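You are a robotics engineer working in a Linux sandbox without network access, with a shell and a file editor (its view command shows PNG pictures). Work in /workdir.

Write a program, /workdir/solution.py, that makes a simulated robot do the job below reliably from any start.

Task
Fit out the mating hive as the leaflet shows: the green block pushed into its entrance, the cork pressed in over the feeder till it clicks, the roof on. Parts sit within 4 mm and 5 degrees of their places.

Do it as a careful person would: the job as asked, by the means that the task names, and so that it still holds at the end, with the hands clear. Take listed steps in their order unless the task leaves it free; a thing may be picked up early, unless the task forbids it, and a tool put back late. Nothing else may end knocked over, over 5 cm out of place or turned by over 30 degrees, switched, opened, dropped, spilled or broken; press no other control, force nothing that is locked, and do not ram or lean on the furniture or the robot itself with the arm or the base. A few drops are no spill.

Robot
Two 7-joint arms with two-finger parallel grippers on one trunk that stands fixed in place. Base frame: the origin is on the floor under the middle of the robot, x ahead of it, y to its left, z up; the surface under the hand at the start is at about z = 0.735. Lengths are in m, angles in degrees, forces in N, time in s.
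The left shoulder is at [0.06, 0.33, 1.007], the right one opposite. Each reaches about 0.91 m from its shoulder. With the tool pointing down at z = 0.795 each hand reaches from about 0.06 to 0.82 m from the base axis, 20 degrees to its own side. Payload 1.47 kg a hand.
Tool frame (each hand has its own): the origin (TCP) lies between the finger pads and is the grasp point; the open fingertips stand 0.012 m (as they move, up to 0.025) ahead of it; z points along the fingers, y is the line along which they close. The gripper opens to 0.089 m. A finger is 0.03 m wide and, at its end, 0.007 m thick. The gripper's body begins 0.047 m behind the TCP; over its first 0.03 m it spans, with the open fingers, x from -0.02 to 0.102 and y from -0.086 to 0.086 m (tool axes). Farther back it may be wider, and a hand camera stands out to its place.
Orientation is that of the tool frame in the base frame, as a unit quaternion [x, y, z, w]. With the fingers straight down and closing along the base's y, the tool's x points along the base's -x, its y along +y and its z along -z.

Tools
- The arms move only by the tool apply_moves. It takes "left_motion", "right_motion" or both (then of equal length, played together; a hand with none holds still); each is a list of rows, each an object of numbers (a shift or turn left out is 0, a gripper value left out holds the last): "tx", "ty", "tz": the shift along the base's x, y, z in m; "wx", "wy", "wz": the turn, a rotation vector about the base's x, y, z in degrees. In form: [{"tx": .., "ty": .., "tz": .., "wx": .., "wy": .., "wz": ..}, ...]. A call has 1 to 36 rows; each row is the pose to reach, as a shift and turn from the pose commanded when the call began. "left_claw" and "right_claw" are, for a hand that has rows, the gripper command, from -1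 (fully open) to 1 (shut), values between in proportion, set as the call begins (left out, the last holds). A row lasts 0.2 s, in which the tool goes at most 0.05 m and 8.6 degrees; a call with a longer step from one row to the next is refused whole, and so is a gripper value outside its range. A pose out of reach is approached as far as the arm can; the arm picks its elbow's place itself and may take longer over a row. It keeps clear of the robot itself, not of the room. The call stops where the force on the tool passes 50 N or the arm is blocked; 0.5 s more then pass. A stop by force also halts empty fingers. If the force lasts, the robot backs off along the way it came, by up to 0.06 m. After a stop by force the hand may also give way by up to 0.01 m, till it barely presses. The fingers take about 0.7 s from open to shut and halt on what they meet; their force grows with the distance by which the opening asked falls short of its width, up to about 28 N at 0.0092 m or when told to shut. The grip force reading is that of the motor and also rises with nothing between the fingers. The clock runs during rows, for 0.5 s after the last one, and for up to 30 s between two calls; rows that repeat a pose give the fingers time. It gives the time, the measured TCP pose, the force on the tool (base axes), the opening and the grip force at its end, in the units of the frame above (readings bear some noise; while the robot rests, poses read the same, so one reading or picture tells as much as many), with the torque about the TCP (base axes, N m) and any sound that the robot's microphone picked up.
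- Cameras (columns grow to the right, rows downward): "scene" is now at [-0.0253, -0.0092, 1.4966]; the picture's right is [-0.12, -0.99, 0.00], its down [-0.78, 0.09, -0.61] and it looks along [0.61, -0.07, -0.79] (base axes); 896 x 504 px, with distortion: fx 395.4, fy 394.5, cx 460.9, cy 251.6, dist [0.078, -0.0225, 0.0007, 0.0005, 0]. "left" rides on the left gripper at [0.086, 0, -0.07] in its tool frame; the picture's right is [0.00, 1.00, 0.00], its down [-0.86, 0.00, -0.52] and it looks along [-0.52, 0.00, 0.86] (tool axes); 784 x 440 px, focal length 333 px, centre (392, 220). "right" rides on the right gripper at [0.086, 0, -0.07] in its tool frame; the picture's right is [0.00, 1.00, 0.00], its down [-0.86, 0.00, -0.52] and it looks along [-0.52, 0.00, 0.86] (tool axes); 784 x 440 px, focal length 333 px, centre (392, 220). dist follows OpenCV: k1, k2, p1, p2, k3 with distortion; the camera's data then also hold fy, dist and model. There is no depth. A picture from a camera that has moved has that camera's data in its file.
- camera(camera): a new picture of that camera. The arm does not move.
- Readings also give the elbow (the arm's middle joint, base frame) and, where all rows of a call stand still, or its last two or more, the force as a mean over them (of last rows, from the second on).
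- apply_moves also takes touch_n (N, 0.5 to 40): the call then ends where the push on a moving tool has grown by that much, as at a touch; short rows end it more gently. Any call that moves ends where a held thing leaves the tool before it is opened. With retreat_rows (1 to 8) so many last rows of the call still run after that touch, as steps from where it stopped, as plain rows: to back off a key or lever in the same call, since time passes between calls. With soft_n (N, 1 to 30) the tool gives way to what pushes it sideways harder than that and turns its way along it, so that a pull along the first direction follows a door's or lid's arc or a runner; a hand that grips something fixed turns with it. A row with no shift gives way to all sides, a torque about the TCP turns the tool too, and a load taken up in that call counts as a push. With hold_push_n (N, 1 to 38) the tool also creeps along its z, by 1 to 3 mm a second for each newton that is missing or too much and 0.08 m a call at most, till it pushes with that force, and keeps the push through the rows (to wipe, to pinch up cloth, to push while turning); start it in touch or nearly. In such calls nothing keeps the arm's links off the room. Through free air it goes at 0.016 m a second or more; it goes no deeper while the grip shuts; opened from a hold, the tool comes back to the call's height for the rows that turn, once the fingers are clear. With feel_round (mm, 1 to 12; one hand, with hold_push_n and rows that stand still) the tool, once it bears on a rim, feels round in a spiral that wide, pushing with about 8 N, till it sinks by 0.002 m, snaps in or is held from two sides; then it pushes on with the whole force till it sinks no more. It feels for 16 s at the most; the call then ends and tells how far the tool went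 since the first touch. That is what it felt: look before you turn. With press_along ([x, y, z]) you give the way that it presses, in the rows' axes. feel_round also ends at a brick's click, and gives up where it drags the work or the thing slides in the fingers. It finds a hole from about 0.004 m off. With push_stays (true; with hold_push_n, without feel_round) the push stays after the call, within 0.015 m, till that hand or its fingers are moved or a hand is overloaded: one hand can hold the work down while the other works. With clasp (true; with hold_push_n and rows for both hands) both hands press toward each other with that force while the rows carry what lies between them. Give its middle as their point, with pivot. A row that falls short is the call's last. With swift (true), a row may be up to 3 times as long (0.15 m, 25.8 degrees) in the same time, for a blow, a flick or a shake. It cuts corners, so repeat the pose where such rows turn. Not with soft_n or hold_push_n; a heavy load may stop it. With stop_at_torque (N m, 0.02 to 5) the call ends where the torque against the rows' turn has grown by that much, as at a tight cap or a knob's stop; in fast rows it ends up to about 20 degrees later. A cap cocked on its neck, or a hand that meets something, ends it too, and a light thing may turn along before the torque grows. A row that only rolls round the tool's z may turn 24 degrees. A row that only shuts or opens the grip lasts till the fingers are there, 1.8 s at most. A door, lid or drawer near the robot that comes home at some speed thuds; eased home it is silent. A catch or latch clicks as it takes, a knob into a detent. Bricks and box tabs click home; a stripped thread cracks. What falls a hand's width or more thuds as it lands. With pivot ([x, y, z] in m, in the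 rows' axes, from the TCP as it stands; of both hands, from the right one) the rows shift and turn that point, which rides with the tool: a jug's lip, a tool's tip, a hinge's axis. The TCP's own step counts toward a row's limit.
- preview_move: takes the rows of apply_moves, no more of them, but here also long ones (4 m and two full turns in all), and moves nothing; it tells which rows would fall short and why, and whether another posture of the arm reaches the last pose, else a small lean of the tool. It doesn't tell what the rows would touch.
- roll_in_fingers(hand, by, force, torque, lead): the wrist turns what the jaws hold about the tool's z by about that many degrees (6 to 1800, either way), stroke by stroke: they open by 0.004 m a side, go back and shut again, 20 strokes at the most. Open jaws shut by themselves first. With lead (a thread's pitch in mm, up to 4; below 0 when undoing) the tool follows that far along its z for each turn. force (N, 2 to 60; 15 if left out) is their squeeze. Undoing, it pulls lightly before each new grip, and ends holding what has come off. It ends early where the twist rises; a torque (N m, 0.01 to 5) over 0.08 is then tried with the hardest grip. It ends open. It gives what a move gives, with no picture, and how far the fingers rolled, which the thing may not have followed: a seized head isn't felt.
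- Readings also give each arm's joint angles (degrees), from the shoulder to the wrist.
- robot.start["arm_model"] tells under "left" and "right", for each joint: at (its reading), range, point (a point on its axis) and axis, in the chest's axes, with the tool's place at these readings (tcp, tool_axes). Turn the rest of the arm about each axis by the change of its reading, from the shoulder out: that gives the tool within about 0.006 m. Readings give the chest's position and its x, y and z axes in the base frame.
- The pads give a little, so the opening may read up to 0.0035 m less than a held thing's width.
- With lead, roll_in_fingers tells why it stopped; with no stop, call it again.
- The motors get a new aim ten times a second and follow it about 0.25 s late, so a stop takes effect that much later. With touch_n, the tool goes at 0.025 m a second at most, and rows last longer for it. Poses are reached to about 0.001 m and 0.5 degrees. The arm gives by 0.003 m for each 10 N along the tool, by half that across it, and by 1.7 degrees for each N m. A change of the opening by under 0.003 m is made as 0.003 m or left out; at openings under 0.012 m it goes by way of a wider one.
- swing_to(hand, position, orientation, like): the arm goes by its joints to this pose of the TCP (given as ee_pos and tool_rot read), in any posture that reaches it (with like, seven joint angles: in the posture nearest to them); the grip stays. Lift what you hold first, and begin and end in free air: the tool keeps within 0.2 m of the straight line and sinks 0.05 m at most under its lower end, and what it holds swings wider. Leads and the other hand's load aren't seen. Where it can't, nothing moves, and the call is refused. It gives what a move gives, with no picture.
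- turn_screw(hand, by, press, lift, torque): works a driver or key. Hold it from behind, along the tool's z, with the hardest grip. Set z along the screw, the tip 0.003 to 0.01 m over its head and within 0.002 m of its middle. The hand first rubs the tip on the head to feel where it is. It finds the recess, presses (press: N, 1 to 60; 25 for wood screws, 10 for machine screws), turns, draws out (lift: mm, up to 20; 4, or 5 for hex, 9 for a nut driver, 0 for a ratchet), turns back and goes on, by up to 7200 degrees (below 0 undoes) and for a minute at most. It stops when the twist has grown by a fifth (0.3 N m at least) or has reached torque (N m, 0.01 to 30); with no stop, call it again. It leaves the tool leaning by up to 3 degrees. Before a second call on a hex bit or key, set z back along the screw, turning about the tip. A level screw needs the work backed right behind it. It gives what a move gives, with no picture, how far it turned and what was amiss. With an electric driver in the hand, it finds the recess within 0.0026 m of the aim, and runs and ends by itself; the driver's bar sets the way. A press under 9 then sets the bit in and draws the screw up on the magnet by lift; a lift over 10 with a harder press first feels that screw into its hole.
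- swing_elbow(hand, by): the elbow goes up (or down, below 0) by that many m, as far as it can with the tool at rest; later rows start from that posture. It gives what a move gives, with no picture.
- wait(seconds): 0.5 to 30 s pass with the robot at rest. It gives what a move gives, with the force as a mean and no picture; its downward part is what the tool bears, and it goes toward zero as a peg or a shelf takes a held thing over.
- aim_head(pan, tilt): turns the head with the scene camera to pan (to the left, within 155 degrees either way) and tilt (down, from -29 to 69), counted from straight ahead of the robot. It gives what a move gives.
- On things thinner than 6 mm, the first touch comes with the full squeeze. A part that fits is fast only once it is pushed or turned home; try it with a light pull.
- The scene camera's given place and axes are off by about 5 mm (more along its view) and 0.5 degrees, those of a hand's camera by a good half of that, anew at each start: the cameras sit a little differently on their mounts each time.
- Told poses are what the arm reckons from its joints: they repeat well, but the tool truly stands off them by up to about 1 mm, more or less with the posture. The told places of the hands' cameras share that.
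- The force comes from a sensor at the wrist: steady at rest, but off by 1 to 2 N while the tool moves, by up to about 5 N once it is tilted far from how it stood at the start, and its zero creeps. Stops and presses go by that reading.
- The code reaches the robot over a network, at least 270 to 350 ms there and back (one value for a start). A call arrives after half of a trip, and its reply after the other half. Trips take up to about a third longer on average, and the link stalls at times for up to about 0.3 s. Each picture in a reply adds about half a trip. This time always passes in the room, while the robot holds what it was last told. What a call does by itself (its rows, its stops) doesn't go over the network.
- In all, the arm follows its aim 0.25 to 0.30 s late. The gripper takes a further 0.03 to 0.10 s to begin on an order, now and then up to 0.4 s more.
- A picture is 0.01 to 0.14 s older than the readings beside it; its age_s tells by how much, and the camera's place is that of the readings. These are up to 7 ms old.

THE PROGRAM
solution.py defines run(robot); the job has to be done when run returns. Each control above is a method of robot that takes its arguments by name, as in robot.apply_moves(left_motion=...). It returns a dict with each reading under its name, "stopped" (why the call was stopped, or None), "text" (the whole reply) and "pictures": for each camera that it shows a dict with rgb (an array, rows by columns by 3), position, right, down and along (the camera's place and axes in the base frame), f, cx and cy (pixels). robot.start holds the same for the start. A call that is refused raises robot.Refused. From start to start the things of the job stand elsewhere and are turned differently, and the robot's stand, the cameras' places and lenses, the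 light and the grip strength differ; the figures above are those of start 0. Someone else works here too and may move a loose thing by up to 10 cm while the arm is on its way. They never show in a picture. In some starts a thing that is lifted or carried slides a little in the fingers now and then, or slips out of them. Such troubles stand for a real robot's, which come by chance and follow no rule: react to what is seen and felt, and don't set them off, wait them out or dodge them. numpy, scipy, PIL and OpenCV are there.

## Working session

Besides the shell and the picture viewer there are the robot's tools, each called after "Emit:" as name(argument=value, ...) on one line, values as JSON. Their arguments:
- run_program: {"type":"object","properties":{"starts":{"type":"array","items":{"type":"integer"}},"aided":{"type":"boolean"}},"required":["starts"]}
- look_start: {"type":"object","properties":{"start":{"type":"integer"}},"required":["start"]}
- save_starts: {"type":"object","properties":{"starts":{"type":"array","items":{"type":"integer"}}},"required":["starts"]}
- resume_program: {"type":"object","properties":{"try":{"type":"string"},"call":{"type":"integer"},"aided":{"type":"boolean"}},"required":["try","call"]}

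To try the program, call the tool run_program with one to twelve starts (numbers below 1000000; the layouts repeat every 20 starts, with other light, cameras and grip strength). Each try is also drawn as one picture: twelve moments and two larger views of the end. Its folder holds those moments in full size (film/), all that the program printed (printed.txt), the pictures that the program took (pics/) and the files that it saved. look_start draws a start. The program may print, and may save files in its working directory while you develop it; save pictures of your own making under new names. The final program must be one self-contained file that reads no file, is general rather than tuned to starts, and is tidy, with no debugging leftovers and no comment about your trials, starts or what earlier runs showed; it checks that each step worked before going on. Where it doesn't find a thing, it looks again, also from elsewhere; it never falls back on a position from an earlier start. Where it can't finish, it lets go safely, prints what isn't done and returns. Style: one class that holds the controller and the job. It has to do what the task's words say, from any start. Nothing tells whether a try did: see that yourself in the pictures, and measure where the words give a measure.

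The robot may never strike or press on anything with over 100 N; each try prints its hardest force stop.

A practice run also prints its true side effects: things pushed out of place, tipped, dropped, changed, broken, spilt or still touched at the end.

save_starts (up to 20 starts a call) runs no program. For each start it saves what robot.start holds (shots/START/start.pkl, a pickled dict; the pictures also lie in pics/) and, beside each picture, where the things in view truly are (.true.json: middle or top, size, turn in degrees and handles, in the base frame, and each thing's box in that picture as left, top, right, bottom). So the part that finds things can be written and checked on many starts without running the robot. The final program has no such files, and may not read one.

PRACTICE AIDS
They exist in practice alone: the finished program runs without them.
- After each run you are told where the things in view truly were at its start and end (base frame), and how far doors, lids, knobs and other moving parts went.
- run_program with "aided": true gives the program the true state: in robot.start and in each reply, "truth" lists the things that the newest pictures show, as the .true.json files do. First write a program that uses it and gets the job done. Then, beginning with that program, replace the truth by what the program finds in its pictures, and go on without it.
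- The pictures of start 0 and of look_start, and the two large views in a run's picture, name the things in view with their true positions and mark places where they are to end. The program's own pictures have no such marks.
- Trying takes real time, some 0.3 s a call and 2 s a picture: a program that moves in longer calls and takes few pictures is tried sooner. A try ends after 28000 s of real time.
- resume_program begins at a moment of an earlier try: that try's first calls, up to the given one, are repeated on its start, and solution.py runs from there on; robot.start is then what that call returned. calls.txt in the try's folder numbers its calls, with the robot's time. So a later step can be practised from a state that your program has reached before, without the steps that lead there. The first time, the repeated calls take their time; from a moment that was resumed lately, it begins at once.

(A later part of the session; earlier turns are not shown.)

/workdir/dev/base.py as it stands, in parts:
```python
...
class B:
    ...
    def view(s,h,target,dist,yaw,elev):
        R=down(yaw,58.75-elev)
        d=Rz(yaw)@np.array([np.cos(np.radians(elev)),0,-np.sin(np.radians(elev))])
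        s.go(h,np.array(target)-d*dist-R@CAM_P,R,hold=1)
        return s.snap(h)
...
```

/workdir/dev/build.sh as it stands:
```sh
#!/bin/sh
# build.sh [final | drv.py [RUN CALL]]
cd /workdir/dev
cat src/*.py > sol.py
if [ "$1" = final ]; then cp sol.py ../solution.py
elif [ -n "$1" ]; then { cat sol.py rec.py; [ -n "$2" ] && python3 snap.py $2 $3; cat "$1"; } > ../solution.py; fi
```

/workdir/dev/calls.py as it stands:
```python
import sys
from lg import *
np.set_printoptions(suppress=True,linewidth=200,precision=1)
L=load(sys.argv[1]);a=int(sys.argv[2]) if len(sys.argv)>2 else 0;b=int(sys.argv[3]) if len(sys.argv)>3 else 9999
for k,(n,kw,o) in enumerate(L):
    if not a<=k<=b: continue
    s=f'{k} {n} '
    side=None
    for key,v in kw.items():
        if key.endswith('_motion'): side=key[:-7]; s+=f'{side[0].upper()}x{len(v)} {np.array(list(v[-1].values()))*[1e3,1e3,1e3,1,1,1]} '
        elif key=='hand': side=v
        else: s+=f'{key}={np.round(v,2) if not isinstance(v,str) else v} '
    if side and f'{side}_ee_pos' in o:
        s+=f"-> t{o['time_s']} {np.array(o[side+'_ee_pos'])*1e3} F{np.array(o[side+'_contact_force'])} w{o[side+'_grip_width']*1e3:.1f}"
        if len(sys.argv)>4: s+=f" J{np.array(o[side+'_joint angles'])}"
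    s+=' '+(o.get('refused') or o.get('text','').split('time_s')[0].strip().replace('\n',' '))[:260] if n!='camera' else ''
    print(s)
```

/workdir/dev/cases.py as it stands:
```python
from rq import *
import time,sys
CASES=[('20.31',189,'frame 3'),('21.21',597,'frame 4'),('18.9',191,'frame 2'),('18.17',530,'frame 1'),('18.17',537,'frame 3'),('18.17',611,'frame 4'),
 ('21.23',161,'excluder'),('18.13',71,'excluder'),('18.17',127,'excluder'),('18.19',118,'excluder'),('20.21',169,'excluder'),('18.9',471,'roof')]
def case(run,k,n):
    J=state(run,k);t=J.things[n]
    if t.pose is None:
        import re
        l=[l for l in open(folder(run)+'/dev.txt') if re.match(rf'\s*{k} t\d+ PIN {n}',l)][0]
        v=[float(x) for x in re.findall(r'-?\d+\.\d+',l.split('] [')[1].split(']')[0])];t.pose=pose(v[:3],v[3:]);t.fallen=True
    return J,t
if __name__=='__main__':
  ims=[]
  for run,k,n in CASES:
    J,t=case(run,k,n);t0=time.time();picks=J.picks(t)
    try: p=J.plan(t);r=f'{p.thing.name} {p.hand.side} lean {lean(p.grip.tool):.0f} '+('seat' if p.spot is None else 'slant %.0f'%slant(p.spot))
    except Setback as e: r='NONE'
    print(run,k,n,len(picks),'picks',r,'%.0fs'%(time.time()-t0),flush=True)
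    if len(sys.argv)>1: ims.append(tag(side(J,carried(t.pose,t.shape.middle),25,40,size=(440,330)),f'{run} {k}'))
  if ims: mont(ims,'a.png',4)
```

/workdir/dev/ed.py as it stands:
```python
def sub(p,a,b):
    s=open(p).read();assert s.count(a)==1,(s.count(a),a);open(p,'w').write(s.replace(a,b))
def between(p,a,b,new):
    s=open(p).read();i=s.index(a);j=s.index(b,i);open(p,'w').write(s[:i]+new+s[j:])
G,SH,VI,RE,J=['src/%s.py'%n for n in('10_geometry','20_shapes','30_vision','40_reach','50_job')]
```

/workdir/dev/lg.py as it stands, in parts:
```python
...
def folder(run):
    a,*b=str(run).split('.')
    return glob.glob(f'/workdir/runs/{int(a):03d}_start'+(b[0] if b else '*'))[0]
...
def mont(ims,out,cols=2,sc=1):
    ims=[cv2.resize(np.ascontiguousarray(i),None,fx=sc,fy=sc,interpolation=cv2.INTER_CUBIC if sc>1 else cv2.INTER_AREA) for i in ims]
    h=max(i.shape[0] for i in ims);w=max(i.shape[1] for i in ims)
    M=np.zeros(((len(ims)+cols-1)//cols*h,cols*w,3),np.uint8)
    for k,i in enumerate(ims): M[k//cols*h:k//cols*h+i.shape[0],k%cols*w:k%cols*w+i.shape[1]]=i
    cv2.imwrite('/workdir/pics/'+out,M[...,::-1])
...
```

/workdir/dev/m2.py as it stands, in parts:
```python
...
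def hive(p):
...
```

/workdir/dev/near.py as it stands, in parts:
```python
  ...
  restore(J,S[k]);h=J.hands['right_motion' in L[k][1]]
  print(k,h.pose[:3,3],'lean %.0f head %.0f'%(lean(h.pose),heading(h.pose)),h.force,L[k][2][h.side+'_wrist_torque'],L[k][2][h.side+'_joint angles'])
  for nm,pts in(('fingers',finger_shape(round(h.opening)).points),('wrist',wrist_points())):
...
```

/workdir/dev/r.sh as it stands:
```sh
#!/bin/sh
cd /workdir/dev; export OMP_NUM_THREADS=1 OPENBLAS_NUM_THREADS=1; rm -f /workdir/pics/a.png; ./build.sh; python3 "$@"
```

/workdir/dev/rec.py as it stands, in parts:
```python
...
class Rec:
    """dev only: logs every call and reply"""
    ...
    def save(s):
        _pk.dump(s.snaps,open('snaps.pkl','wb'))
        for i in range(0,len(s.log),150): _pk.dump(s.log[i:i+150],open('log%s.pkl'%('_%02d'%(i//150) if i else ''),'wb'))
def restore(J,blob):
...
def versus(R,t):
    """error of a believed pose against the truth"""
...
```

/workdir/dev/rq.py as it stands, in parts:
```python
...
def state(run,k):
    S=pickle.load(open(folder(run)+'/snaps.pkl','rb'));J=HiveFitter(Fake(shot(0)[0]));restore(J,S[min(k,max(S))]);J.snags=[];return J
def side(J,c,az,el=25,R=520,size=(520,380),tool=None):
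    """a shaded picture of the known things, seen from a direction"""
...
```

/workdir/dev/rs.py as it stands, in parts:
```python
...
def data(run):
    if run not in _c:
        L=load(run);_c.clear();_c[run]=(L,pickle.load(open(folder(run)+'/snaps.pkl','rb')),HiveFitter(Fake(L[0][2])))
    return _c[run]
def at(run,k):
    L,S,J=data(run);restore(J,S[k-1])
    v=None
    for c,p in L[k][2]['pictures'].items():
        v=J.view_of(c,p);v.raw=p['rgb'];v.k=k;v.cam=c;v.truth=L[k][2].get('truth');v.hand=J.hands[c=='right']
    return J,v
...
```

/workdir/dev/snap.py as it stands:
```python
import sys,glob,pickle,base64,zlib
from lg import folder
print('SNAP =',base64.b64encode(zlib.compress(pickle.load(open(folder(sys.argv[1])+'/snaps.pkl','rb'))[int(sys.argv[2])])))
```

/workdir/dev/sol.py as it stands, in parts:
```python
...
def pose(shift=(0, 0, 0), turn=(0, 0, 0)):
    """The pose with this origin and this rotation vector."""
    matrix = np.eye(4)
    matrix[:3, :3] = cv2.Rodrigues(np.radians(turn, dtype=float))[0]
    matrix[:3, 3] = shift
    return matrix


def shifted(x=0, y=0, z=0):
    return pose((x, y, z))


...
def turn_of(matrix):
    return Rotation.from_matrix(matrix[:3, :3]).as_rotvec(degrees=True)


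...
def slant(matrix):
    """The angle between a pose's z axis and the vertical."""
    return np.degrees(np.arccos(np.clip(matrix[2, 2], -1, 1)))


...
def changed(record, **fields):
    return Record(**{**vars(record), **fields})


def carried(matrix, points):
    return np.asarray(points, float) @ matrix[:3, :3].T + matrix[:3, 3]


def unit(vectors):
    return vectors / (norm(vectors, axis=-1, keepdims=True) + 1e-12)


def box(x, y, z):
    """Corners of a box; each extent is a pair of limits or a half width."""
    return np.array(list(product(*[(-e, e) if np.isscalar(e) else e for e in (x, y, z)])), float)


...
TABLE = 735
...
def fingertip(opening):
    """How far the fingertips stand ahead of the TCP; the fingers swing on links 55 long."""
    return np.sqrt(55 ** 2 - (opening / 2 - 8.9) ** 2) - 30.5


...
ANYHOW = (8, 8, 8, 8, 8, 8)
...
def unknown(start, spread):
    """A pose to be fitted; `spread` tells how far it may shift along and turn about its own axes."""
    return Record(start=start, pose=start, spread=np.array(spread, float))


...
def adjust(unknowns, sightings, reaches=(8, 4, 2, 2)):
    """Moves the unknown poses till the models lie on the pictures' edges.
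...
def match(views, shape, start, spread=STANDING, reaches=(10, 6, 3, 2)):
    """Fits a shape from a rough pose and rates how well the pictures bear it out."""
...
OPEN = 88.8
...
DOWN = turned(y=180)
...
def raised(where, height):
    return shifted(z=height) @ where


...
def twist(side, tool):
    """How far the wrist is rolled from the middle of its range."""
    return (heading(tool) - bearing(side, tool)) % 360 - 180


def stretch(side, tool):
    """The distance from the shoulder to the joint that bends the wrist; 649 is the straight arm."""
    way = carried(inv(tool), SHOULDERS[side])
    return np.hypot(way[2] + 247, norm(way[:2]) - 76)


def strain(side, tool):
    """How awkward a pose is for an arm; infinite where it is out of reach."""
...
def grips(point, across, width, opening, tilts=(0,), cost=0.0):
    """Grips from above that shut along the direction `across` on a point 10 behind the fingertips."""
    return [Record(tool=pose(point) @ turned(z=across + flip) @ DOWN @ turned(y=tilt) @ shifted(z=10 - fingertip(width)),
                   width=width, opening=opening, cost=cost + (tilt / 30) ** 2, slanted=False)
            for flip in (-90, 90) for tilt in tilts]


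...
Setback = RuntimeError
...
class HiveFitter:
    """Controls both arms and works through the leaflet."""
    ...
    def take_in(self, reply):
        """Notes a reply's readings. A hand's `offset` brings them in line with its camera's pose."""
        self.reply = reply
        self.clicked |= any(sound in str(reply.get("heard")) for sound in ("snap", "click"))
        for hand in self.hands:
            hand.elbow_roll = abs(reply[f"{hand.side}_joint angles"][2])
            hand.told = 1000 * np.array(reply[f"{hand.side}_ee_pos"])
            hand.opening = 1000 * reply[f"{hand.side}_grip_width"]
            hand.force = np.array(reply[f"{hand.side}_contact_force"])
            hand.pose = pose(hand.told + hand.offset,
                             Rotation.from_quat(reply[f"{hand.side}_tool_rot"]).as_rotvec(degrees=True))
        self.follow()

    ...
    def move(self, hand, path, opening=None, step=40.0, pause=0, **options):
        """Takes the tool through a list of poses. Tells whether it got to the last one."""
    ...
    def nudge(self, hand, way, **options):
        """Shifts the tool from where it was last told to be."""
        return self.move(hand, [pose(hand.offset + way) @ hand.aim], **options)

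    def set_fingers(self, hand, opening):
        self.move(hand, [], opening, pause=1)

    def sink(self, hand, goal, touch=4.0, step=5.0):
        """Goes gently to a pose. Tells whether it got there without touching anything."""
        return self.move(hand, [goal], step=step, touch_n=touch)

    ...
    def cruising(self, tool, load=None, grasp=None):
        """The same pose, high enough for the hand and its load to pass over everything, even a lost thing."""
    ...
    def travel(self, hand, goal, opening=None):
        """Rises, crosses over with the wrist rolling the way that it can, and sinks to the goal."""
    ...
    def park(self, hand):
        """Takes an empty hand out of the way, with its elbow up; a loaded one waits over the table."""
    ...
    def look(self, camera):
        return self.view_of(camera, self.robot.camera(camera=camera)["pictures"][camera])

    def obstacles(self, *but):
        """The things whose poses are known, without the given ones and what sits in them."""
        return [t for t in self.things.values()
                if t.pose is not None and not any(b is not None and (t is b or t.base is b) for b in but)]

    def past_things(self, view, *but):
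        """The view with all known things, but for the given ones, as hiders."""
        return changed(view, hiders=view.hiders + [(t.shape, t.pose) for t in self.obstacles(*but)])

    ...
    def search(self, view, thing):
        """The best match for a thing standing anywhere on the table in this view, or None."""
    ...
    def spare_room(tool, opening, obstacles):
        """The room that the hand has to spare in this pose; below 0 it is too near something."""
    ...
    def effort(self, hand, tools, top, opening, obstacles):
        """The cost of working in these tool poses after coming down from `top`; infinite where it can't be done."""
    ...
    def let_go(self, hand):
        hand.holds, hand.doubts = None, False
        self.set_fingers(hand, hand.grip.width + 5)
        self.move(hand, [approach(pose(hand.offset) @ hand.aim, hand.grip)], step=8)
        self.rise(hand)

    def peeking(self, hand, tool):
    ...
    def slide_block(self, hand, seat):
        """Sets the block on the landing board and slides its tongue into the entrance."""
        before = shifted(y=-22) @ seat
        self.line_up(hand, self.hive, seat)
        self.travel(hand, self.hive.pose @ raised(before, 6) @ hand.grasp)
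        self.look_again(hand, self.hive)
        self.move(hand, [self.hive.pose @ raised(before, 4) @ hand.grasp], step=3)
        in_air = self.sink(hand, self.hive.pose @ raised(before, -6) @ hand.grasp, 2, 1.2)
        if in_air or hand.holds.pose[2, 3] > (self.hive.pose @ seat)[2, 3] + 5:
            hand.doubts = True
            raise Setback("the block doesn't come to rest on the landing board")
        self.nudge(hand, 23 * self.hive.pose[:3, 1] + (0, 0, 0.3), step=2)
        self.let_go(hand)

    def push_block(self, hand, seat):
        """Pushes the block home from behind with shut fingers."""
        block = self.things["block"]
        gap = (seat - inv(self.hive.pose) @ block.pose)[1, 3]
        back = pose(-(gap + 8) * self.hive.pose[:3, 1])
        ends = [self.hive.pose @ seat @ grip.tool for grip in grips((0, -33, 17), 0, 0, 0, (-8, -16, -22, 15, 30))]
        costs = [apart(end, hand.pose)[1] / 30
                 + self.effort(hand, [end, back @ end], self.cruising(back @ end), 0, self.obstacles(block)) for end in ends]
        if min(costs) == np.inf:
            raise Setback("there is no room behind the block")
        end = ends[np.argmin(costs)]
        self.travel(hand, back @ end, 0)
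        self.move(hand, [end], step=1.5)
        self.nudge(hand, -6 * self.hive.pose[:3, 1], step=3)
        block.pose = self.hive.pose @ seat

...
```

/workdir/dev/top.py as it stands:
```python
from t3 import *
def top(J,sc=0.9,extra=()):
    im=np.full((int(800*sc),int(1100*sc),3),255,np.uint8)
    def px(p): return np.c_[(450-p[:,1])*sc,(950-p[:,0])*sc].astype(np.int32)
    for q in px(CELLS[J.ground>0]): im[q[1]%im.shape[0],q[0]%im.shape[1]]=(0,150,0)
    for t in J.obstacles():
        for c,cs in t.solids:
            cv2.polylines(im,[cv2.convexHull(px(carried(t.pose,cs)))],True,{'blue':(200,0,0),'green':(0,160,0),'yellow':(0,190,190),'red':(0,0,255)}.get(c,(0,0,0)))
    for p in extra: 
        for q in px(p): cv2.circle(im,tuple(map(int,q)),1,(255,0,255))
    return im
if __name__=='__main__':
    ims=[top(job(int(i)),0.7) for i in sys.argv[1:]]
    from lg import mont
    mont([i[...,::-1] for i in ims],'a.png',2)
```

View /workdir/runs/027_start54/film.png

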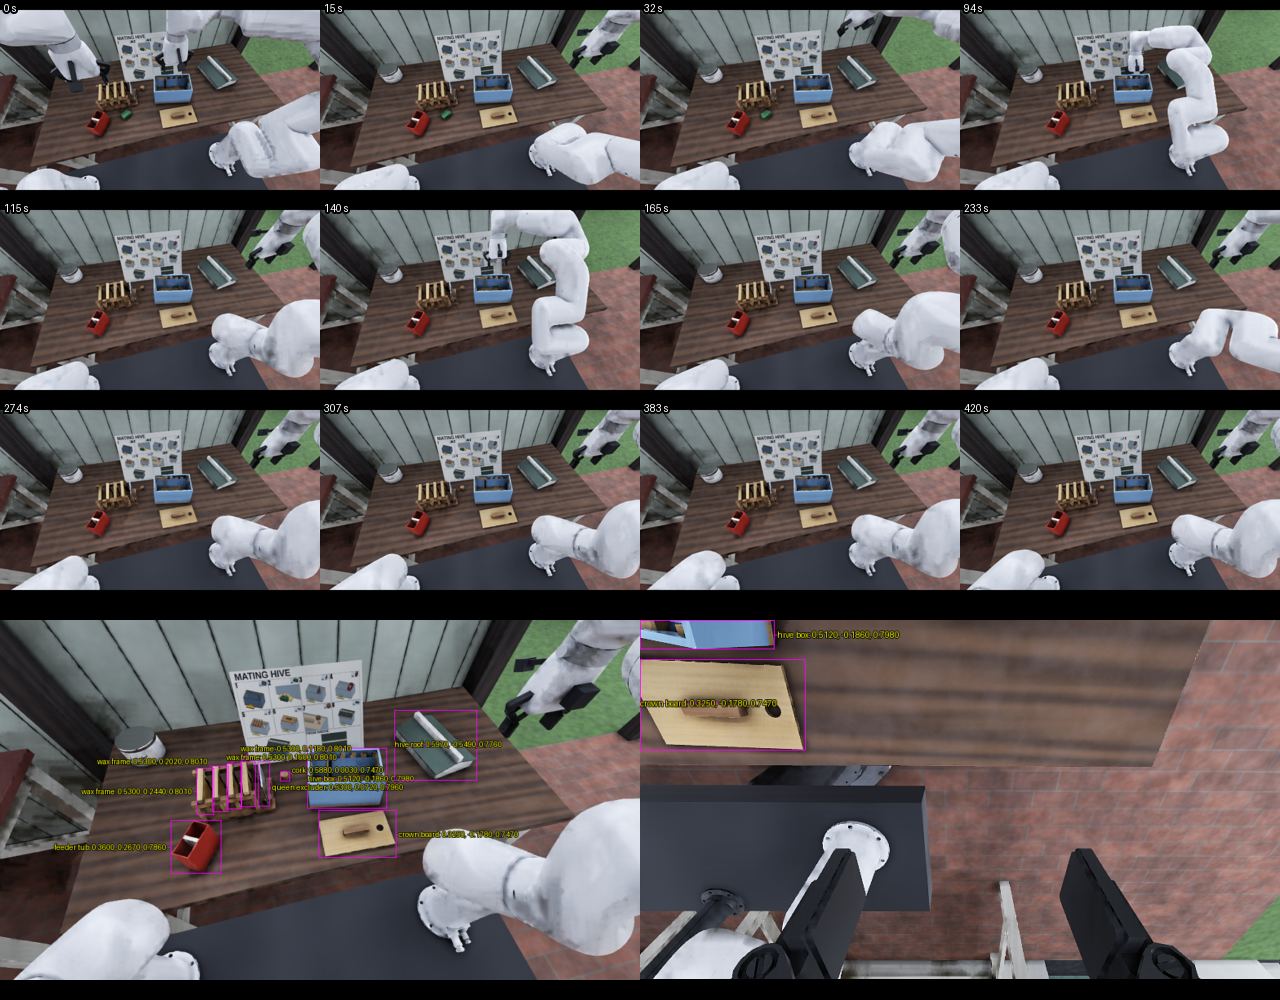

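```bash
cd /workdir/dev; cat lg.py; cat > x.py <<'EOF'
from rs import *
import re
for st in range(52,64):
    run=f'27.{st}';L,S,J=data(run)
    txt=open(folder(run)+'/dev.txt').read().splitlines();cur=None
    for l in txt:
        m=re.search(r'PLAN .*? : (\w+)',l)
        if m: cur=m.group(1)
        m=re.match(r'\s+(\d+) t\d+ (took|held)',l)
        if m and cur in('roof','board'):
            k=int(m.group(1))
            if m.group(2)=='took': k0=k;continue
            J,v=at(run,k);h=v.hand;s=h.side
            if not h.holds: continue
            shape=h.holds.shape;view=J.past_things(v,h.holds)
            crossing = np.abs(shape.tangents @ h.grasp[:3, 1]) > 0.7
            ends = changed(shape, points=shape.points[crossing], tangents=shape.tangents[crossing])
            slide=unknown(np.eye(4),(3,.5,3,.3,2,.3));chain=[inv(view.pose)@h.pose,slide,inv(h.grasp)]
            a=adjust([slide],[(view,shape,chain)],(9,4,2))[0];b=adjust([unknown(np.eye(4),ANYHOW)],[(view,ends,chain)],[2])[0]
            r=L[k-1][2];r0=L[k0-2][2] if 'time_s' in L[k0-2][2] and s+'_wrist_torque' in L[k0-2][2] else L[k0-1][2]
            print(run,k,cur,'all %.2f ends %.2f/%d'%(a.share,b.share,b.expected),np.array(r[s+'_wrist_torque']),np.array(r0[s+'_wrist_torque']),r[s+'_contact_force'],r0[s+'_contact_force'])
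EOF
./r.sh x.py
```

```text
import pickle,cv2,numpy as np,glob
from scipy.spatial.transform import Rotation as Rot
def folder(run):
    a,*b=str(run).split('.')
    return glob.glob(f'/workdir/runs/{int(a):03d}_start'+(b[0] if b else '*'))[0]
def raw(d): return sum((pickle.load(open(f,'rb')) for f in sorted(glob.glob(d+'/log*.pkl'))),[])
def load(run):
    L=raw(folder(run))
    for n,kw,o in L:
        for c,p in o['pictures'].items(): p['rgb']=cv2.imdecode(p['rgb'],1)
    return L
def mont(ims,out,cols=2,sc=1):
    ims=[cv2.resize(np.ascontiguousarray(i),None,fx=sc,fy=sc,interpolation=cv2.INTER_CUBIC if sc>1 else cv2.INTER_AREA) for i in ims]
    h=max(i.shape[0] for i in ims);w=max(i.shape[1] for i in ims)
    M=np.zeros(((len(ims)+cols-1)//cols*h,cols*w,3),np.uint8)
    for k,i in enumerate(ims): M[k//cols*h:k//cols*h+i.shape[0],k%cols*w:k%cols*w+i.shape[1]]=i
    cv2.imwrite('/workdir/pics/'+out,M[...,::-1])
def tag(im,t):
    im=np.ascontiguousarray(im).copy(); cv2.putText(im,str(t),(5,28),0,1,(255,255,0),2); return im
27.52 152 board all 0.81 ends 0.57/30 [-0.01  0.04 -0.01] [-0.03  0.04 -0.01] [0.2, 0.2, -0.3] [0.3, 0.4, 0.5]
27.52 213 roof all 0.87 ends 1.00/2 [-0.03  0.08 -0.01] [-0.05  0.05 -0.01] [0.4, 0.1, -2.7] [0.3, 0.3, -0.2]
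27.53 273 board all 0.75 ends 0.66/47 [-0.02  0.02 -0.01] [-0.04  0.03 -0.01] [0.1, 0.0, -0.8] [0.1, 0.2, -0.2]
27.53 370 roof all 0.95 ends 0.62/8 [ 0.03  0.04 -0.03] [-0.01  0.01 -0.03] [0.5, -0.1, -2.7] [0.3, 0.1, -0.4]
27.53 373 roof all 0.93 ends 0.62/8 [-0.02  0.01 -0.03] [-0.01  0.01 -0.03] [0.3, 0.2, -3.2] [0.3, 0.1, -0.4]
27.55 160 board all 0.71 ends 0.37/30 [-0.06 -0.05  0.  ] [ 0.   -0.06  0.  ] [-0.5, 0.3, -0.9] [-0.5, 0.0, 0.1]
27.55 201 roof all 0.93 ends 0.00/0 [-0.03 -0.05  0.  ] [-0.03 -0.07  0.  ] [-0.3, 0.3, -2.9] [-0.6, 0.2, 0.0]
27.56 244 board all 0.77 ends 0.68/41 [0.04 0.01 0.  ] [ 0.1  -0.03  0.01] [0.0, -0.4, -0.5] [-0.3, -0.7, 0.1]
27.56 286 roof all 0.86 ends 0.00/2 [0.19 0.09 0.01] [0.08 0.03 0.01] [-0.4, -0.9, -1.9] [0.2, -0.5, 0.6]
27.56 300 roof all 0.88 ends 0.00/0 [-0.02  0.07 -0.01] [0.08 0.03 0.01] [-0.4, 0.3, -2.0] [0.2, -0.5, 0.6]
27.56 303 roof all 0.85 ends 0.00/0 [0.05 0.14 0.01] [0.08 0.03 0.01] [0.1, -0.2, -2.0] [0.2, -0.5, 0.6]
27.56 325 roof all 0.94 ends 0.00/0 [0.14 0.12 0.01] [0.08 0.03 0.01] [0.1, -0.4, -1.1] [0.2, -0.5, 0.6]
27.56 342 roof all 0.89 ends 0.83/6 [-0.09 -0.05  0.01] [-0.12 -0.01  0.02] [-0.1, 0.1, -1.5] [-0.1, 0.5, 0.6]
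27.57 185 board all 0.80 ends 0.43/30 [ 0.04  0.08 -0.02] [ 0.04  0.09 -0.01] [0.4, -0.1, -0.9] [0.5, -0.1, 0.1]
27.57 225 roof all 0.94 ends 0.67/3 [0.01 0.02 0.01] [-0.01  0.03  0.  ] [0.0, 0.0, -2.5] [0.2, 0.2, 0.2]
27.58 179 board all 0.75 ends 0.64/47 [-0.01  0.1  -0.01] [-0.05  0.11  0.  ] [0.5, -0.2, -0.9] [0.7, 0.1, -0.1]
27.58 239 roof all 0.99 ends 1.00/4 [-0.01 -0.16 -0.01] [-0.06 -0.15 -0.01] [-0.8, 0.0, -2.9] [-0.9, 0.4, -0.3]
27.59 155 board all 0.81 ends 0.71/24 [ 0.06 -0.09  0.01] [ 0.09 -0.11  0.  ] [-0.6, -0.4, -1.3] [-0.7, -0.6, 0.0]
27.59 197 roof all 0.87 ends 0.00/0 [ 0.11 -0.11  0.  ] [ 0.1  -0.09  0.  ] [-0.7, -0.8, -2.8] [-0.6, -0.7, -0.3]
27.60 178 board all 0.81 ends 0.62/24 [ 0.04  0.01 -0.01] [ 0.01  0.05 -0.01] [0.2, -0.2, -1.2] [0.4, -0.2, -0.6]
27.60 222 roof all 0.89 ends 0.00/0 [ 0.04  0.04 -0.02] [ 0.02  0.06 -0.01] [0.3, -0.2, -3.2] [0.5, -0.1, -0.7]
27.61 185 board all 0.87 ends 0.76/41 [ 0.01 -0.04 -0.01] [-0.01 -0.08 -0.01] [-0.3, -0.2, -1.2] [-0.5, 0.0, -0.1]
27.61 274 roof all 0.91 ends 1.00/2 [-0.03 -0.06 -0.01] [-0.04 -0.06 -0.01] [-0.4, 0.2, -2.8] [-0.5, 0.1, -0.5]
27.62 186 board all 0.81 ends 0.66/41 [ 0.04 -0.03  0.  ] [0.01 0.   0.  ] [-0.2, -0.3, -1.1] [0.0, -0.1, -0.5]
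27.62 229 roof all 0.89 ends 0.00/0 [ 0.05 -0.04  0.  ] [ 0.01 -0.02  0.01] [-0.3, -0.3, -2.9] [-0.2, -0.1, -0.4]
27.63 193 board all 0.84 ends 0.71/42 [-0.02  0.01  0.  ] [0.   0.06 0.01] [0.1, 0.0, -1.5] [0.4, -0.1, -0.6]
27.63 275 roof all 0.92 ends 0.00/0 [0.   0.04 0.  ] [0.04 0.02 0.  ] [0.4, -0.2, -2.8] [0.1, -0.4, -0.8]
```

```bash
cd /workdir/dev; cat e5.py; cat > x.py <<'EOF'
from cases import *
ims=[]
for run,k in(('18.19',118),('20.21',169),('18.17',127),('21.23',161)):
    J,t=case(run,k,'excluder');print(run,t.pose[:3,3],turn_of(t.pose),slant(t.pose), carried(t.pose,t.shape.middle))
    ims.append(tag(side(J,carried(t.pose,t.shape.middle),0,70,R=800,size=(560,400)),run))
mont(ims,'a.png',2)
EOF
./r.sh x.py; grep -n "PIN excl" -B3 -A3 ../runs/018_start19/dev.txt | cut -c1-200 | head -20
```

```text
def run(robot):
    global _R
    np.set_printoptions(suppress=True, linewidth=170,precision=1)
    _R=robot=Rec(robot)
    try:
        J=HiveFitter(robot);restore(J,SNAP);J.take_in(robot.start)
        h=next(h for h in J.hands if h.holds);part=h.holds;base=J.hive
        place=min(part.seats,key=lambda s:apart(J.hive.pose@s,part.pose)[1])
        for ex,ey in ((0,0),(-2.2,0),(0,1.5),(0,-2.2),(1.6,1.6),(-1.6,1.6),(2.8,0),(0,-3.2),(0,2.8),(-2,-2)):
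            J.line_up(h,base,place);v=versus(robot,part)
            J.travel(h,J.above(h,base.pose@place@h.grasp))
            if part.name.startswith("frame") and J.sink(h, base.pose @ raised(place, 32) @ h.grasp): J.look_again(h,base)
            goal=base.pose@shifted(ex,ey)@place@h.grasp;t0=robot.t
            J.move(h, [raised(goal, h.pose[2, 3] - goal[2, 3])], step=10)
            out=[]
            for _ in range(4):
                if J.sink(h, raised(goal, -9), 3.5, 3.5): break
                d=h.pose[2,3]-goal[2,3];out.append('%.1f'%d)
                if d<part.slack: out.append('IN');break
                k=len(robot.log);ok=J.jiggle(h);out.append('(j%d %.1f F%.1f)'%(len(robot.log)-k,h.pose[2,3]-goal[2,3],h.force[2]))
                if not ok: break
            print(ex,ey,' '.join(out),'| before',v,'%.0fs'%(robot.t-t0))
    except Exception: print(_tb.format_exc()[-600:])
    finally: robot.save()
18.19 [ 540.99 -103.79  736.  ] [ 74.1  -66.11  73.7 ] 90.12645067908616 [535.32 -52.6  736.12]
20.21 [ 530.   -130.59  764.27] [-73.34 -75.35 -92.38] 89.79928255320586 [ 516.39 -180.26  764.09]
18.17 [517.44 -43.86 747.78] [-63.33 -65.81 -71.09] 83.87068728723325 [518.99 -95.04 742.28]
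21.23 [691.83 -39.42 785.57] [75.16 65.48 75.47] 90.03008467455739 [640.34 -39.69 785.59]
21-   HEARD 70 thud
22-   DROPPED excluder row 3 of 9
23-!! SETBACK 71 the excluder slipped out of the fingers
24:   88 t271 PIN excluder [532.5 -46.2 785. ] [535.0 -48.3 838.4 | 5.6 -4.7 103.1] slant 6 err 0.8 1.3 1.2 yaw 0.2 tilt 7 cpu 9
25-88 t271 survey cpu 24 hive err 1.1 1.1 0.3 yaw 0.3 tilt 0; rack no truth; leaflet err -20.9 -0.4 1.5 yaw -0.1 tilt 0; excluder err 0.8 1.3 1.2 yaw 0.2 tilt 7; feeder err -1.0 0.9 -0.1 yaw 0.2 tilt 
26-88 t271 PLAN excluder : hive right lean 0 cost 0.2 to [558.1 -218.6 735.4 | 0.1 -0.0 -83.7] cpu 5
27-   90 t287 obs hive moved 0.4 0.0 sh 0.85 col 0.92 n 600 err 0.8 1.2 0.6 yaw 0.3 tilt 0
--
30-   99 t306 obs hive moved 1.6 0.2 sh 0.80 col 0.91 n 704 err 0.4 1.7 0.7 yaw 0.3 tilt 0
31-99 t306 PLAN excluder : excluder right lean 0 cost 0.7  cpu 0
32-!! SETBACK 101 the excluder isn't where it was
33:   118 t359 PIN excluder [532.7 -52.8 785. ] [541.0 -103.8 736.0 | 74.1 -66.1 73.7] slant 90 err 1.3 1.4 -0.9 yaw -10.7 tilt 90 cpu 8
34-118 t359 survey cpu 22 hive err 0.7 1.1 0.2 yaw 0.3 tilt 0; rack no truth; leaflet err -20.9 -0.4 1.5 yaw -0.1 tilt 0; excluder err 1.3 1.4 -0.9 yaw -10.7 tilt 90; feeder err -0.3 0.6 -0.2 yaw 0.1 
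35-!! SETBACK 118 there is no room to fit the excluder
36-132 t399 survey cpu 2 hive err 1.4 0.9 0.7 yaw 0.4 tilt 0; rack no truth; leaflet no truth; excluder err -2.1 -0.9 -0.7 yaw -11.5 tilt 90; feeder err -0.8 0.7 -0.3 yaw 0.4 tilt 0; board err -2.5 1.
```

View /workdir/pics/a.png

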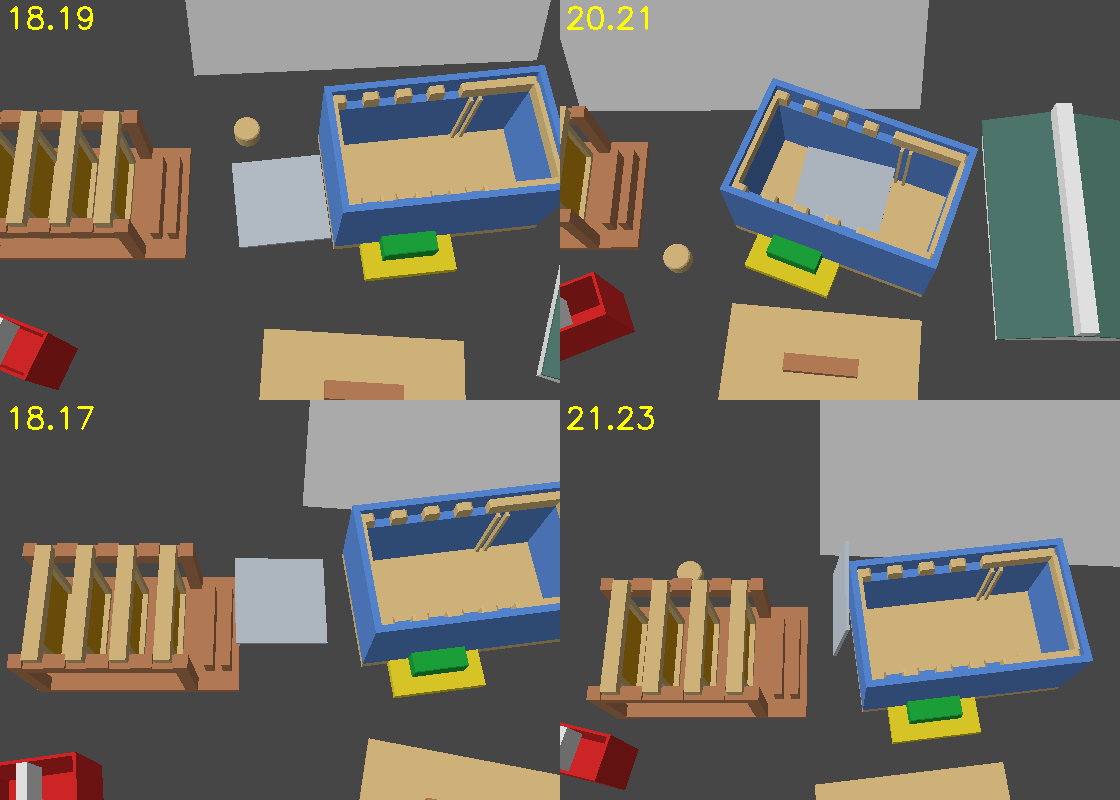

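```bash
cd /workdir/dev; cat > e6.py <<'EOF'
def run(robot):
    global _R
    np.set_printoptions(suppress=True, linewidth=170,precision=1)
    _R=robot=Rec(robot)
    try:
        J=HiveFitter(robot);restore(J,SNAP);J.take_in(robot.start)
        t=J.things['excluder'];t.pose=pose((540.99,-103.79,737),(74.1,-66.11,73.7));h=J.hands[1]
        J.park(J.hands[0])
        for d in (12,25):
            c=carried(t.pose,t.shape.middle)
            J.travel(h,pose((c[0]-20,c[1],930),(0,0,180))@DOWN,OPEN)
            v=J.look('right');r=match([J.past_things(v,t)],t.shape,t.pose,(30,30,.5,.1,.1,10),(24,12,6,3,2));t.pose=r.pose
            print('look',r.share,versus(robot,t))
            c=carried(t.pose,t.shape.middle)
            corner=min(carried(t.pose,box([0],51,(-103,0))),key=lambda p:p[0]-p[1])
            u=unit((c-corner)*(1,1,0));yaw=np.degrees(np.arctan2(u[1],u[0]))
            P=corner+u*(d-15);P[2]=TABLE
            tool=min((pose(P,(0,0,yaw+f))@DOWN@shifted(z=-fingertip(2*d+12)) for f in(0,180)),key=lambda T:abs(twist('right',T)))
            J.travel(h,raised(tool,15),2*d+12)
            J.sink(h,raised(tool,-6),2,1);print('table at',h.pose[2,3]-tool[2,3],h.force,h.opening)
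            J.move(h,[raised(h.pose,0.6+fingertip(2*d)-fingertip(2*d+12))],step=1)
            J.set_fingers(h,0);print('closed',h.opening,h.force);J.look('right')
            for z in (10,40,60,70):
                J.nudge(h,(0,0,z),step=5);J.look('right');print(z,h.opening,h.force,versus(robot,t))
                if h.opening<3: break
            if h.opening>3: break
    except Exception: print(_tb.format_exc()[-600:])
    finally: robot.save()
EOF
./build.sh e6.py 18.19 118
```

```text
(no output)
```

Emit:
resume_program(try="018_start19", call=118, aided=true)

```text
start 19: the program ran to its end; ended at 407 s after 21 calls; force stops 0; side effects: none; picture: runs/028_start19/film.png
truly, at the start (base frame, m): hive box middle [0.534, -0.173, 0.798], turned -84.0 degrees; wax frame middle [0.53, 0.244, 0.801], turned -90.0 degrees; wax frame middle [0.53, 0.202, 0.801], turned -90.0 degrees; wax frame middle [0.53, 0.16, 0.801], turned -90.0 degrees; wax frame middle [0.53, 0.118, 0.801], turned -90.0 degrees; queen excluder middle [0.53, 0.072, 0.796], turned -90.0 degrees; feeder tub middle [0.365, 0.217, 0.786], turned -21.0 degrees; entrance block middle [0.344, 0.081, 0.746], turned -12.0 degrees; crown board middle [0.324, -0.139, 0.747], turned -93.0 degrees; hive roof middle [0.43, -0.434, 0.776], turned -19.0 degrees; cork middle [0.618, -0.014, 0.747], turned 90.0 degrees; hive leaflet middle [0.805, -0.153, 0.868], turned -87.0 degrees
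truly, at the end (base frame, m): hive box middle [0.543, -0.246, 0.798], turned -85.0 degrees; wax frame middle [0.53, 0.244, 0.801], turned -90.0 degrees; wax frame middle [0.53, 0.202, 0.801], turned -90.0 degrees; wax frame middle [0.53, 0.16, 0.801], turned -90.0 degrees; wax frame middle [0.53, 0.118, 0.801], turned -90.0 degrees; queen excluder middle [0.567, -0.078, 0.737], turned -132.0 degrees; feeder tub middle [0.365, 0.217, 0.786], turned -21.0 degrees; entrance block middle [0.486, -0.215, 0.758], turned -86.0 degrees; crown board middle [0.324, -0.139, 0.747], turned -93.0 degrees; hive roof middle [0.43, -0.434, 0.776], turned -19.0 degrees; cork middle [0.621, -0.015, 0.747], turned 97.0 degrees; hive leaflet middle [0.805, -0.153, 0.868], turned -87.0 degrees
look 1.0 err 1.4 0.7 0.1 yaw -12.0 tilt 90
table at 0.6938793406944797 [-0.1 -0.2 -0.3] 36.5
closed 0.0 [-0.1 -0.1 -0.8]
10 0.0 [-0.1  0.  -0.7] err -10.6 7.7 0.1 yaw -37.0 tilt 90
look 1.0 err 1.8 0.5 0.1 yaw -36.7 tilt 90
table at 0.8659494679224053 [ 0.1 -0.1  0.5] 61.9
closed 0.0 [-1.1  0.4  2.6]
10 0.0 [-0.3 -0.5 -0.5] err -19.2 17.5 0.1 yaw -74.7 tilt 90
```

```bash
cd /workdir/dev; cat > e.py <<'EOF'
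from ed import *
sub(J,'''        """Pushes the block home from behind with shut fingers."""''','''        """Pushes the block home from behind with shut fingers, if there is room for that."""''')
sub(J,'''            raise Setback("there is no room behind the block")
''','''            return
''')
EOF
python3 e.py; cat > x.py <<'EOF'
from rq import *
import re,glob
# where does the block end after let_go, by lean, over all recent runs
for d in sorted(glob.glob('/workdir/runs/02[67]_*')):
    cur=None;out=[]
    for l in open(d+'/dev.txt'):
        m=re.search(r'PLAN (\w+) : (\w+) (\w+) lean (\d+)',l)
        if m: cur=m.group(2);ln=m.group(4)
        if cur=='block':
            m=re.search(r'(let go at|inspect) \[(\S+) (\S+) (\S+) \| (\S+) (\S+) (\S+)\] (.*)',l)
            if m and abs(float(m.group(2))+35)<10: out.append((f'L{ln} go ' if m.group(1)[0]=='l' else 'in ')+m.group(3)+(' '+m.group(8) if m.group(1)[0]=='l' else ''))
    print(d[-7:],' '.join(out))
EOF
./r.sh x.py
```

```text
start40 L16 go -70.2 [-0.8 -0.6 -0.9] in -87.5 in -70.9
start41 L30 go -71.0 [-3.3 -0.7  2.4] in -71.0
start42 L12 go -70.2 [ 1.6  0.  -0.1] in -71.3
start43 L16 go -70.5 [-1.1  0.  -0.1] in -71.1
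start44 L12 go -70.5 [-1.6  1.  -0.2] in -70.7
start45 L16 go -70.5 [-0.8 -0.3 -0.6] in -70.8
start46 L16 go -70.4 [ 0.  -0.1  0. ] in -71.7
start47 L12 go -70.5 [ 0.4  0.  -0.6] in -71.1
start48 L16 go -70.6 [-1.5 -0.4  0. ] in -70.9
start49 L16 go -70.8 [-1.5  1.3  0.2] in -71.0
start50 L16 go -71.5 [-2.3  0.7  0.8] in -71.1
start51 L16 go -69.9 [ 0.3  0.4 -2.2] in -79.0 in -70.8
start52 L30 go -71.3 [-1.6 -0.3 -0.5] in -70.9
start53 L16 go -71.2 [-1.8  0.2  0.2] in -71.1
start54 L30 go -70.6 [ 0.8 -0.5 -1.7] in -73.0
start55 L12 go -70.3 [ 0.9 -0.9 -0.2] in -70.8
start56 L12 go -70.1 [1.8 1.9 0.4] in -88.1 in -70.6
start57 L16 go -70.3 [-2.5  0.6  0.4] in -70.7
start58 L16 go -71.1 [-2.   0.3  0.7] in -70.9
start59 L16 go -70.2 [-0.7 -0.6 -0.1] in -70.9
start60 L16 go -70.7 [-1.4  0.2 -0.2] in -89.0 in -70.9
start61 L16 go -71.0 [-1.6  0.7  0.6] in -71.0
start62 L12 go -70.6 [ 1.6 -0.3 -0.3] in -71.0
start63 L30 go -71.2 [-2.4  0.7  0.7] in -70.7
```

```bash
cd /workdir/dev; cat > x.py <<'EOF'
from rq import *
for run,k in (('27.54',33),('27.55',40),('27.62',45),('26.51',45),('27.56',55)):
  J=state(run,k);seat=J.things['block'].seats[0];block=J.things['block']
  for gap in (2,18):
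    back = pose(-(gap + 8) * J.hive.pose[:3, 1])
    for hand in J.hands:
      out=[]
      for tilt in (-8,-16,-22,-30,15,22,30,38,45):
        for g in grips((0, -33, 17), 0, 0, 0, [tilt]):
            end=J.hive.pose@seat@g.tool
            c=J.effort(hand,[end,back@end],J.cruising(back@end),0,J.obstacles(block))
            if c<np.inf: out.append((tilt,round(c,1)))
            elif tilt==30 and run=='27.54': print('   ',hand.side,[ (strain(hand.side,t),round(stretch(hand.side,t)),round(twist(hand.side,t)),round(J.spare_room(t,0,J.obstacles(block)),1)) for t in (end,back@end,J.cruising(back@end))])
      print(run,gap,hand.side,out)
EOF
./r.sh x.py
```

```text
    left [(inf, 815, -144, np.float64(1.6)), (inf, 824, -144, np.float64(-2.5)), (inf, 836, -144, 8.0)]
    left [(np.float64(0.39068765141475664), 606, 37, np.float64(-8.1)), (np.float64(0.8519397875059669), 613, 36, np.float64(-10.9)), (np.float64(1.2409815425974773), 618, 36, 8.0)]
27.54 2 left []
    right [(np.float64(1.5248413405615742), 596, 160, np.float64(1.6)), (np.float64(1.8919138736453767), 606, 160, np.float64(-2.5)), (np.float64(3.3481327202508364), 624, 160, 8.0)]
    right [(np.float64(7.096832426905594e-06), 355, -21, np.float64(-8.1)), (np.float64(6.362180408475723e-06), 364, -20, np.float64(-10.9)), (np.float64(6.362180408475723e-06), 370, -20, 8.0)]
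27.54 2 right [(22, np.float64(3.4))]
    left [(inf, 815, -144, np.float64(1.6)), (inf, 838, -145, np.float64(-4.6)), (inf, 850, -145, 8.0)]
    left [(np.float64(0.39068765141475664), 606, 37, np.float64(-8.1)), (np.float64(1.974223678743876), 625, 36, np.float64(-7.8)), (np.float64(2.5252515205852575), 630, 36, 8.0)]
27.54 18 left []
    right [(np.float64(1.5248413405615742), 596, 160, np.float64(1.6)), (np.float64(3.0954449474262944), 622, 161, np.float64(-4.6)), (inf, 639, 161, 8.0)]
    right [(np.float64(7.096832426905594e-06), 355, -21, np.float64(-8.1)), (np.float64(5.3614248271129895e-06), 378, -20, np.float64(-7.8)), (np.float64(5.3614248271129895e-06), 384, -20, 8.0)]
27.54 18 right []
27.55 2 left []
27.55 2 right [(-8, np.float64(1.1)), (22, np.float64(3.7))]
27.55 18 left []
27.55 18 right [(22, np.float64(4.8))]
27.62 2 left []
27.62 2 right [(-8, np.float64(1.5))]
27.62 18 left []
27.62 18 right []
26.51 2 left []
26.51 2 right [(-8, np.float64(1.1)), (-16, np.float64(2.1))]
26.51 18 left []
26.51 18 right [(-8, np.float64(1.3))]
27.56 2 left []
27.56 2 right [(-8, np.float64(1.9))]
27.56 18 left []
27.56 18 right [(-8, np.float64(3.0))]
```

```bash
cd /workdir/dev; for r in 026_start40 026_start51 027_start56 027_start60 027_start59 027_start57; do echo $r; grep -B2 -A2 -m1 "let go at \[-3[3-7]" ../runs/$r/dev.txt | cut -c1-170; done; python3 calls.py 27.60 23 30 | cut -c1-220;python3 calls.py 27.59 23 30 | cut -c1-220
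```

```text
026_start40
   24 t86 obs hive moved 1.1 0.0 sh 0.86 col 0.95 n 568 err -0.8 -0.1 0.8 yaw -0.5 tilt 0
   27 t94 held [-0.2 -0.1 -0.2 | 0.0 2.3 -0.0] w58.0 err -2.2 -1.7 1.0 yaw -0.7 tilt 2
   30 t101 let go at [-34.8 -70.2 13.7 | 0.0 -0.2 0.1] [-0.8 -0.6 -0.9]
   35 t107 inspect [-34.3 -87.5 13.1 | -0.2 -0.2 1.4] err -0.7 -0.3 2.0 yaw -0.7 tilt 0 | hive err -0.6 -0.2 1.0 yaw -0.1 tilt 0
   42 t126 inspect [-34.0 -70.9 12.0 | -0.0 -0.0 0.2] err 0.2 -0.5 0.9 yaw -0.4 tilt 0 | hive err -0.6 -0.3 1.0 yaw -0.6 tilt 0
026_start51
   87 t253 obs hive moved 1.0 1.2 sh 0.92 col 0.95 n 595 err 1.5 0.3 0.7 yaw -0.0 tilt 0
   90 t261 held [-0.0 -0.0 -0.0 | -0.0 -0.0 0.0] w58.0 err -2.2 0.4 3.3 yaw -0.1 tilt 17
   93 t268 let go at [-35.2 -69.9 19.5 | -0.0 -0.2 0.1] [ 0.3  0.4 -2.2]
   98 t275 inspect [-36.2 -79.0 11.4 | -1.4 1.8 1.8] err 0.4 0.3 0.0 yaw 1.1 tilt 0 | hive err 1.2 0.6 0.7 yaw 0.3 tilt 0
   105 t293 inspect [-35.2 -70.8 12.1 | -0.1 -0.0 -0.0] err 1.2 0.7 0.5 yaw -0.0 tilt 0 | hive err 1.3 0.1 0.4 yaw -0.0 tilt 0
027_start56
   51 t156 obs hive moved 1.8 0.4 sh 0.77 col 0.96 n 506 err -0.1 1.1 0.0 yaw 0.8 tilt 0
   54 t164 held [0.6 0.0 1.7 | 0.0 2.9 -0.0] w58.0 err 0.7 4.0 -0.6 yaw -0.2 tilt 1
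   57 t172 let go at [-34.5 -70.1 13.3 | 0.1 0.2 -0.0] [1.8 1.9 0.4]
   62 t178 inspect [-33.0 -88.1 12.7 | 0.2 0.3 1.1] err -0.3 1.7 0.8 yaw 0.3 tilt 0 | hive err -0.1 1.8 -0.2 yaw 0.2 tilt 0
   69 t197 inspect [-34.8 -70.6 12.2 | -0.0 -0.0 0.1] err -0.4 0.9 0.5 yaw 0.2 tilt 0 | hive err -0.5 1.4 0.0 yaw 0.1 tilt 0
027_start60
   24 t88 obs hive moved 1.6 0.0 sh 0.91 col 0.94 n 592 err -0.6 -0.4 0.4 yaw -0.5 tilt 0
   27 t96 held [-0.3 0.1 -0.2 | -0.0 2.1 -0.0] w58.0 err -3.1 -0.1 1.5 yaw 0.2 tilt 3
   30 t103 let go at [-34.9 -70.7 14.7 | -0.0 0.3 0.2] [-1.4  0.2 -0.2]
   35 t110 inspect [-32.4 -89.0 13.7 | -0.0 0.3 0.6] err -1.3 0.0 2.2 yaw 0.3 tilt 0 | hive err -1.0 -1.0 0.6 yaw -0.3 tilt 0
   42 t128 inspect [-34.0 -70.9 12.0 | -0.1 -0.0 0.2] err -0.3 -0.6 0.3 yaw 0.6 tilt 0 | hive err -0.2 -0.4 0.4 yaw 0.4 tilt 0
027_start59
   23 t89 obs hive moved 2.4 0.2 sh 0.91 col 0.95 n 585 err -0.8 0.7 0.2 yaw 0.4 tilt 0
   26 t97 held [0.3 0.0 1.5 | 0.0 -1.9 -0.1] w58.0 err -0.5 0.4 -0.0 yaw 0.4 tilt 2
   29 t104 let go at [-34.2 -70.2 12.7 | -0.1 0.2 0.0] [-0.7 -0.6 -0.1]
   34 t111 inspect [-34.4 -70.9 12.1 | 0.0 0.0 0.0] err -0.8 0.5 0.4 yaw 0.3 tilt 0 | hive err -0.3 -0.1 0.2 yaw 0.3 tilt 0
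34 t111 PLAN excluder : excluder right lean 0 cost 0.4  cpu 0
027_start57
   24 t95 obs hive moved 2.6 0.0 sh 0.91 col 0.96 n 605 err -0.8 -0.6 1.3 yaw 0.3 tilt 0
   27 t103 held [-0.1 -0.3 0.9 | 0.0 -1.0 0.0] w58.0 err -2.2 -1.7 1.9 yaw 0.2 tilt 2
   30 t110 let go at [-34.9 -70.3 12.9 | -0.1 -0.1 -0.2] [-2.5  0.6  0.4]
   35 t117 inspect [-35.1 -70.7 12.0 | 0.0 -0.0 -0.1] err 0.7 -0.1 1.2 yaw -0.3 tilt 0 | hive err 0.1 -0.1 1.3 yaw -0.3 tilt 0
35 t117 PLAN excluder : excluder right lean 0 cost 0.4  cpu 0
23 apply_moves Lx1 [ -2.6 -18.5  -0.    0.    0.   -6.7] -> t88.2 [ 533.  -193.6  906.9] F[-0.2  0.1  0. ] w58.0 
24 camera camera=left 
25 apply_moves Lx1 [-21.2  -3.5  -1.1   0.   -2.8  -0.1] -> t90.1 [ 512.3 -197.8  906.3] F[-0.2  0.4 -0.4] w58.0 
26 apply_moves touch_n=4.0 Lx26 [   0.     0.  -125.4    0.    -0.     0. ] -> t96.2 [ 511.8 -198.2  780.2] F[ 0.1  0.3 -0.7] w58.0 
27 camera camera=left 
28 apply_moves Lx1 [ 0.4 -0.8 -2.4  0.1 -2.1 -0.4] -> t98.0 [ 512.6 -198.3  778. ] F[-0.3 -0.1 -0.3] w58.0 
29 apply_moves touch_n=2 Lx9 [  0.  -0. -10.   0.  -0.   0.] -> t99.8 [ 512.1 -199.1  776.8] F[-0.1 -0.2  0.5] w58.0 
30 apply_moves Lx12 [22.9  1.6  0.3  0.  -0.   0. ] -> t103.0 [ 534.7 -197.2  776.8] F[-1.4  0.2 -0.2] w58.0 
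23 camera camera=left 
24 apply_moves Lx1 [-23.2  -4.   -0.9   0.2  -2.3   0. ] -> t90.6 [ 435.  -148.7  904.8] F[ 0.8  0.2 -0.3] w58.0 
25 apply_moves touch_n=4.0 Lx26 [   0.     0.  -125.7   -0.     0.     0. ] -> t96.8 [ 434.5 -149.6  779.3] F[ 0.6 -0.4 -0.4] w58.0 
26 camera camera=left 
27 apply_moves Lx1 [ 1.1  0.6 -0.6 -0.2  1.9 -0.2] -> t98.7 [ 435.7 -149.3  779.9] F[ 0.7 -0.2 -0.5] w58.0 
28 apply_moves touch_n=2 Lx9 [ -0.  -0. -10.  -0.   0.  -0.] -> t100.8 [ 435.9 -149.8  776.1] F[ 0.7 -0.5  0.5] w58.0 
29 apply_moves Lx12 [22.9  2.5  0.3 -0.   0.  -0. ] -> t104.1 [ 458.3 -147.2  776. ] F[-0.7 -0.6 -0.1] w58.0 
30 apply_moves left_claw=-0.42 Lx1 [ 0.  0.  0. -0.  0. -0.] -> t105.4 [ 458.6 -146.4  776. ] F[ 0.6 -0.8  0.1] w62.8 
```

```bash
cd /workdir/dev; cat > e.py <<'EOF'
from ed import *
sub(J,'''        """Sets the block on the landing board and slides its tongue into the entrance."""''','''        """Sets the block on the landing board, lets it settle flat and slides its tongue into the entrance."""''')
sub(J,'''        self.nudge(hand, 23 * self.hive.pose[:3, 1] + (0, 0, 0.3), step=2)
''','''        self.set_fingers(hand, hand.grip.width + 5)
        self.set_fingers(hand, 0)
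        self.nudge(hand, 23 * self.hive.pose[:3, 1], step=2)
''')
sub(J,"(-8, -16, -22, 15, 30))]","(-8, -16, -22, 15, 22, 30))]")
EOF
python3 e.py; ./build.sh drv.py
```

```text
(no output)
```

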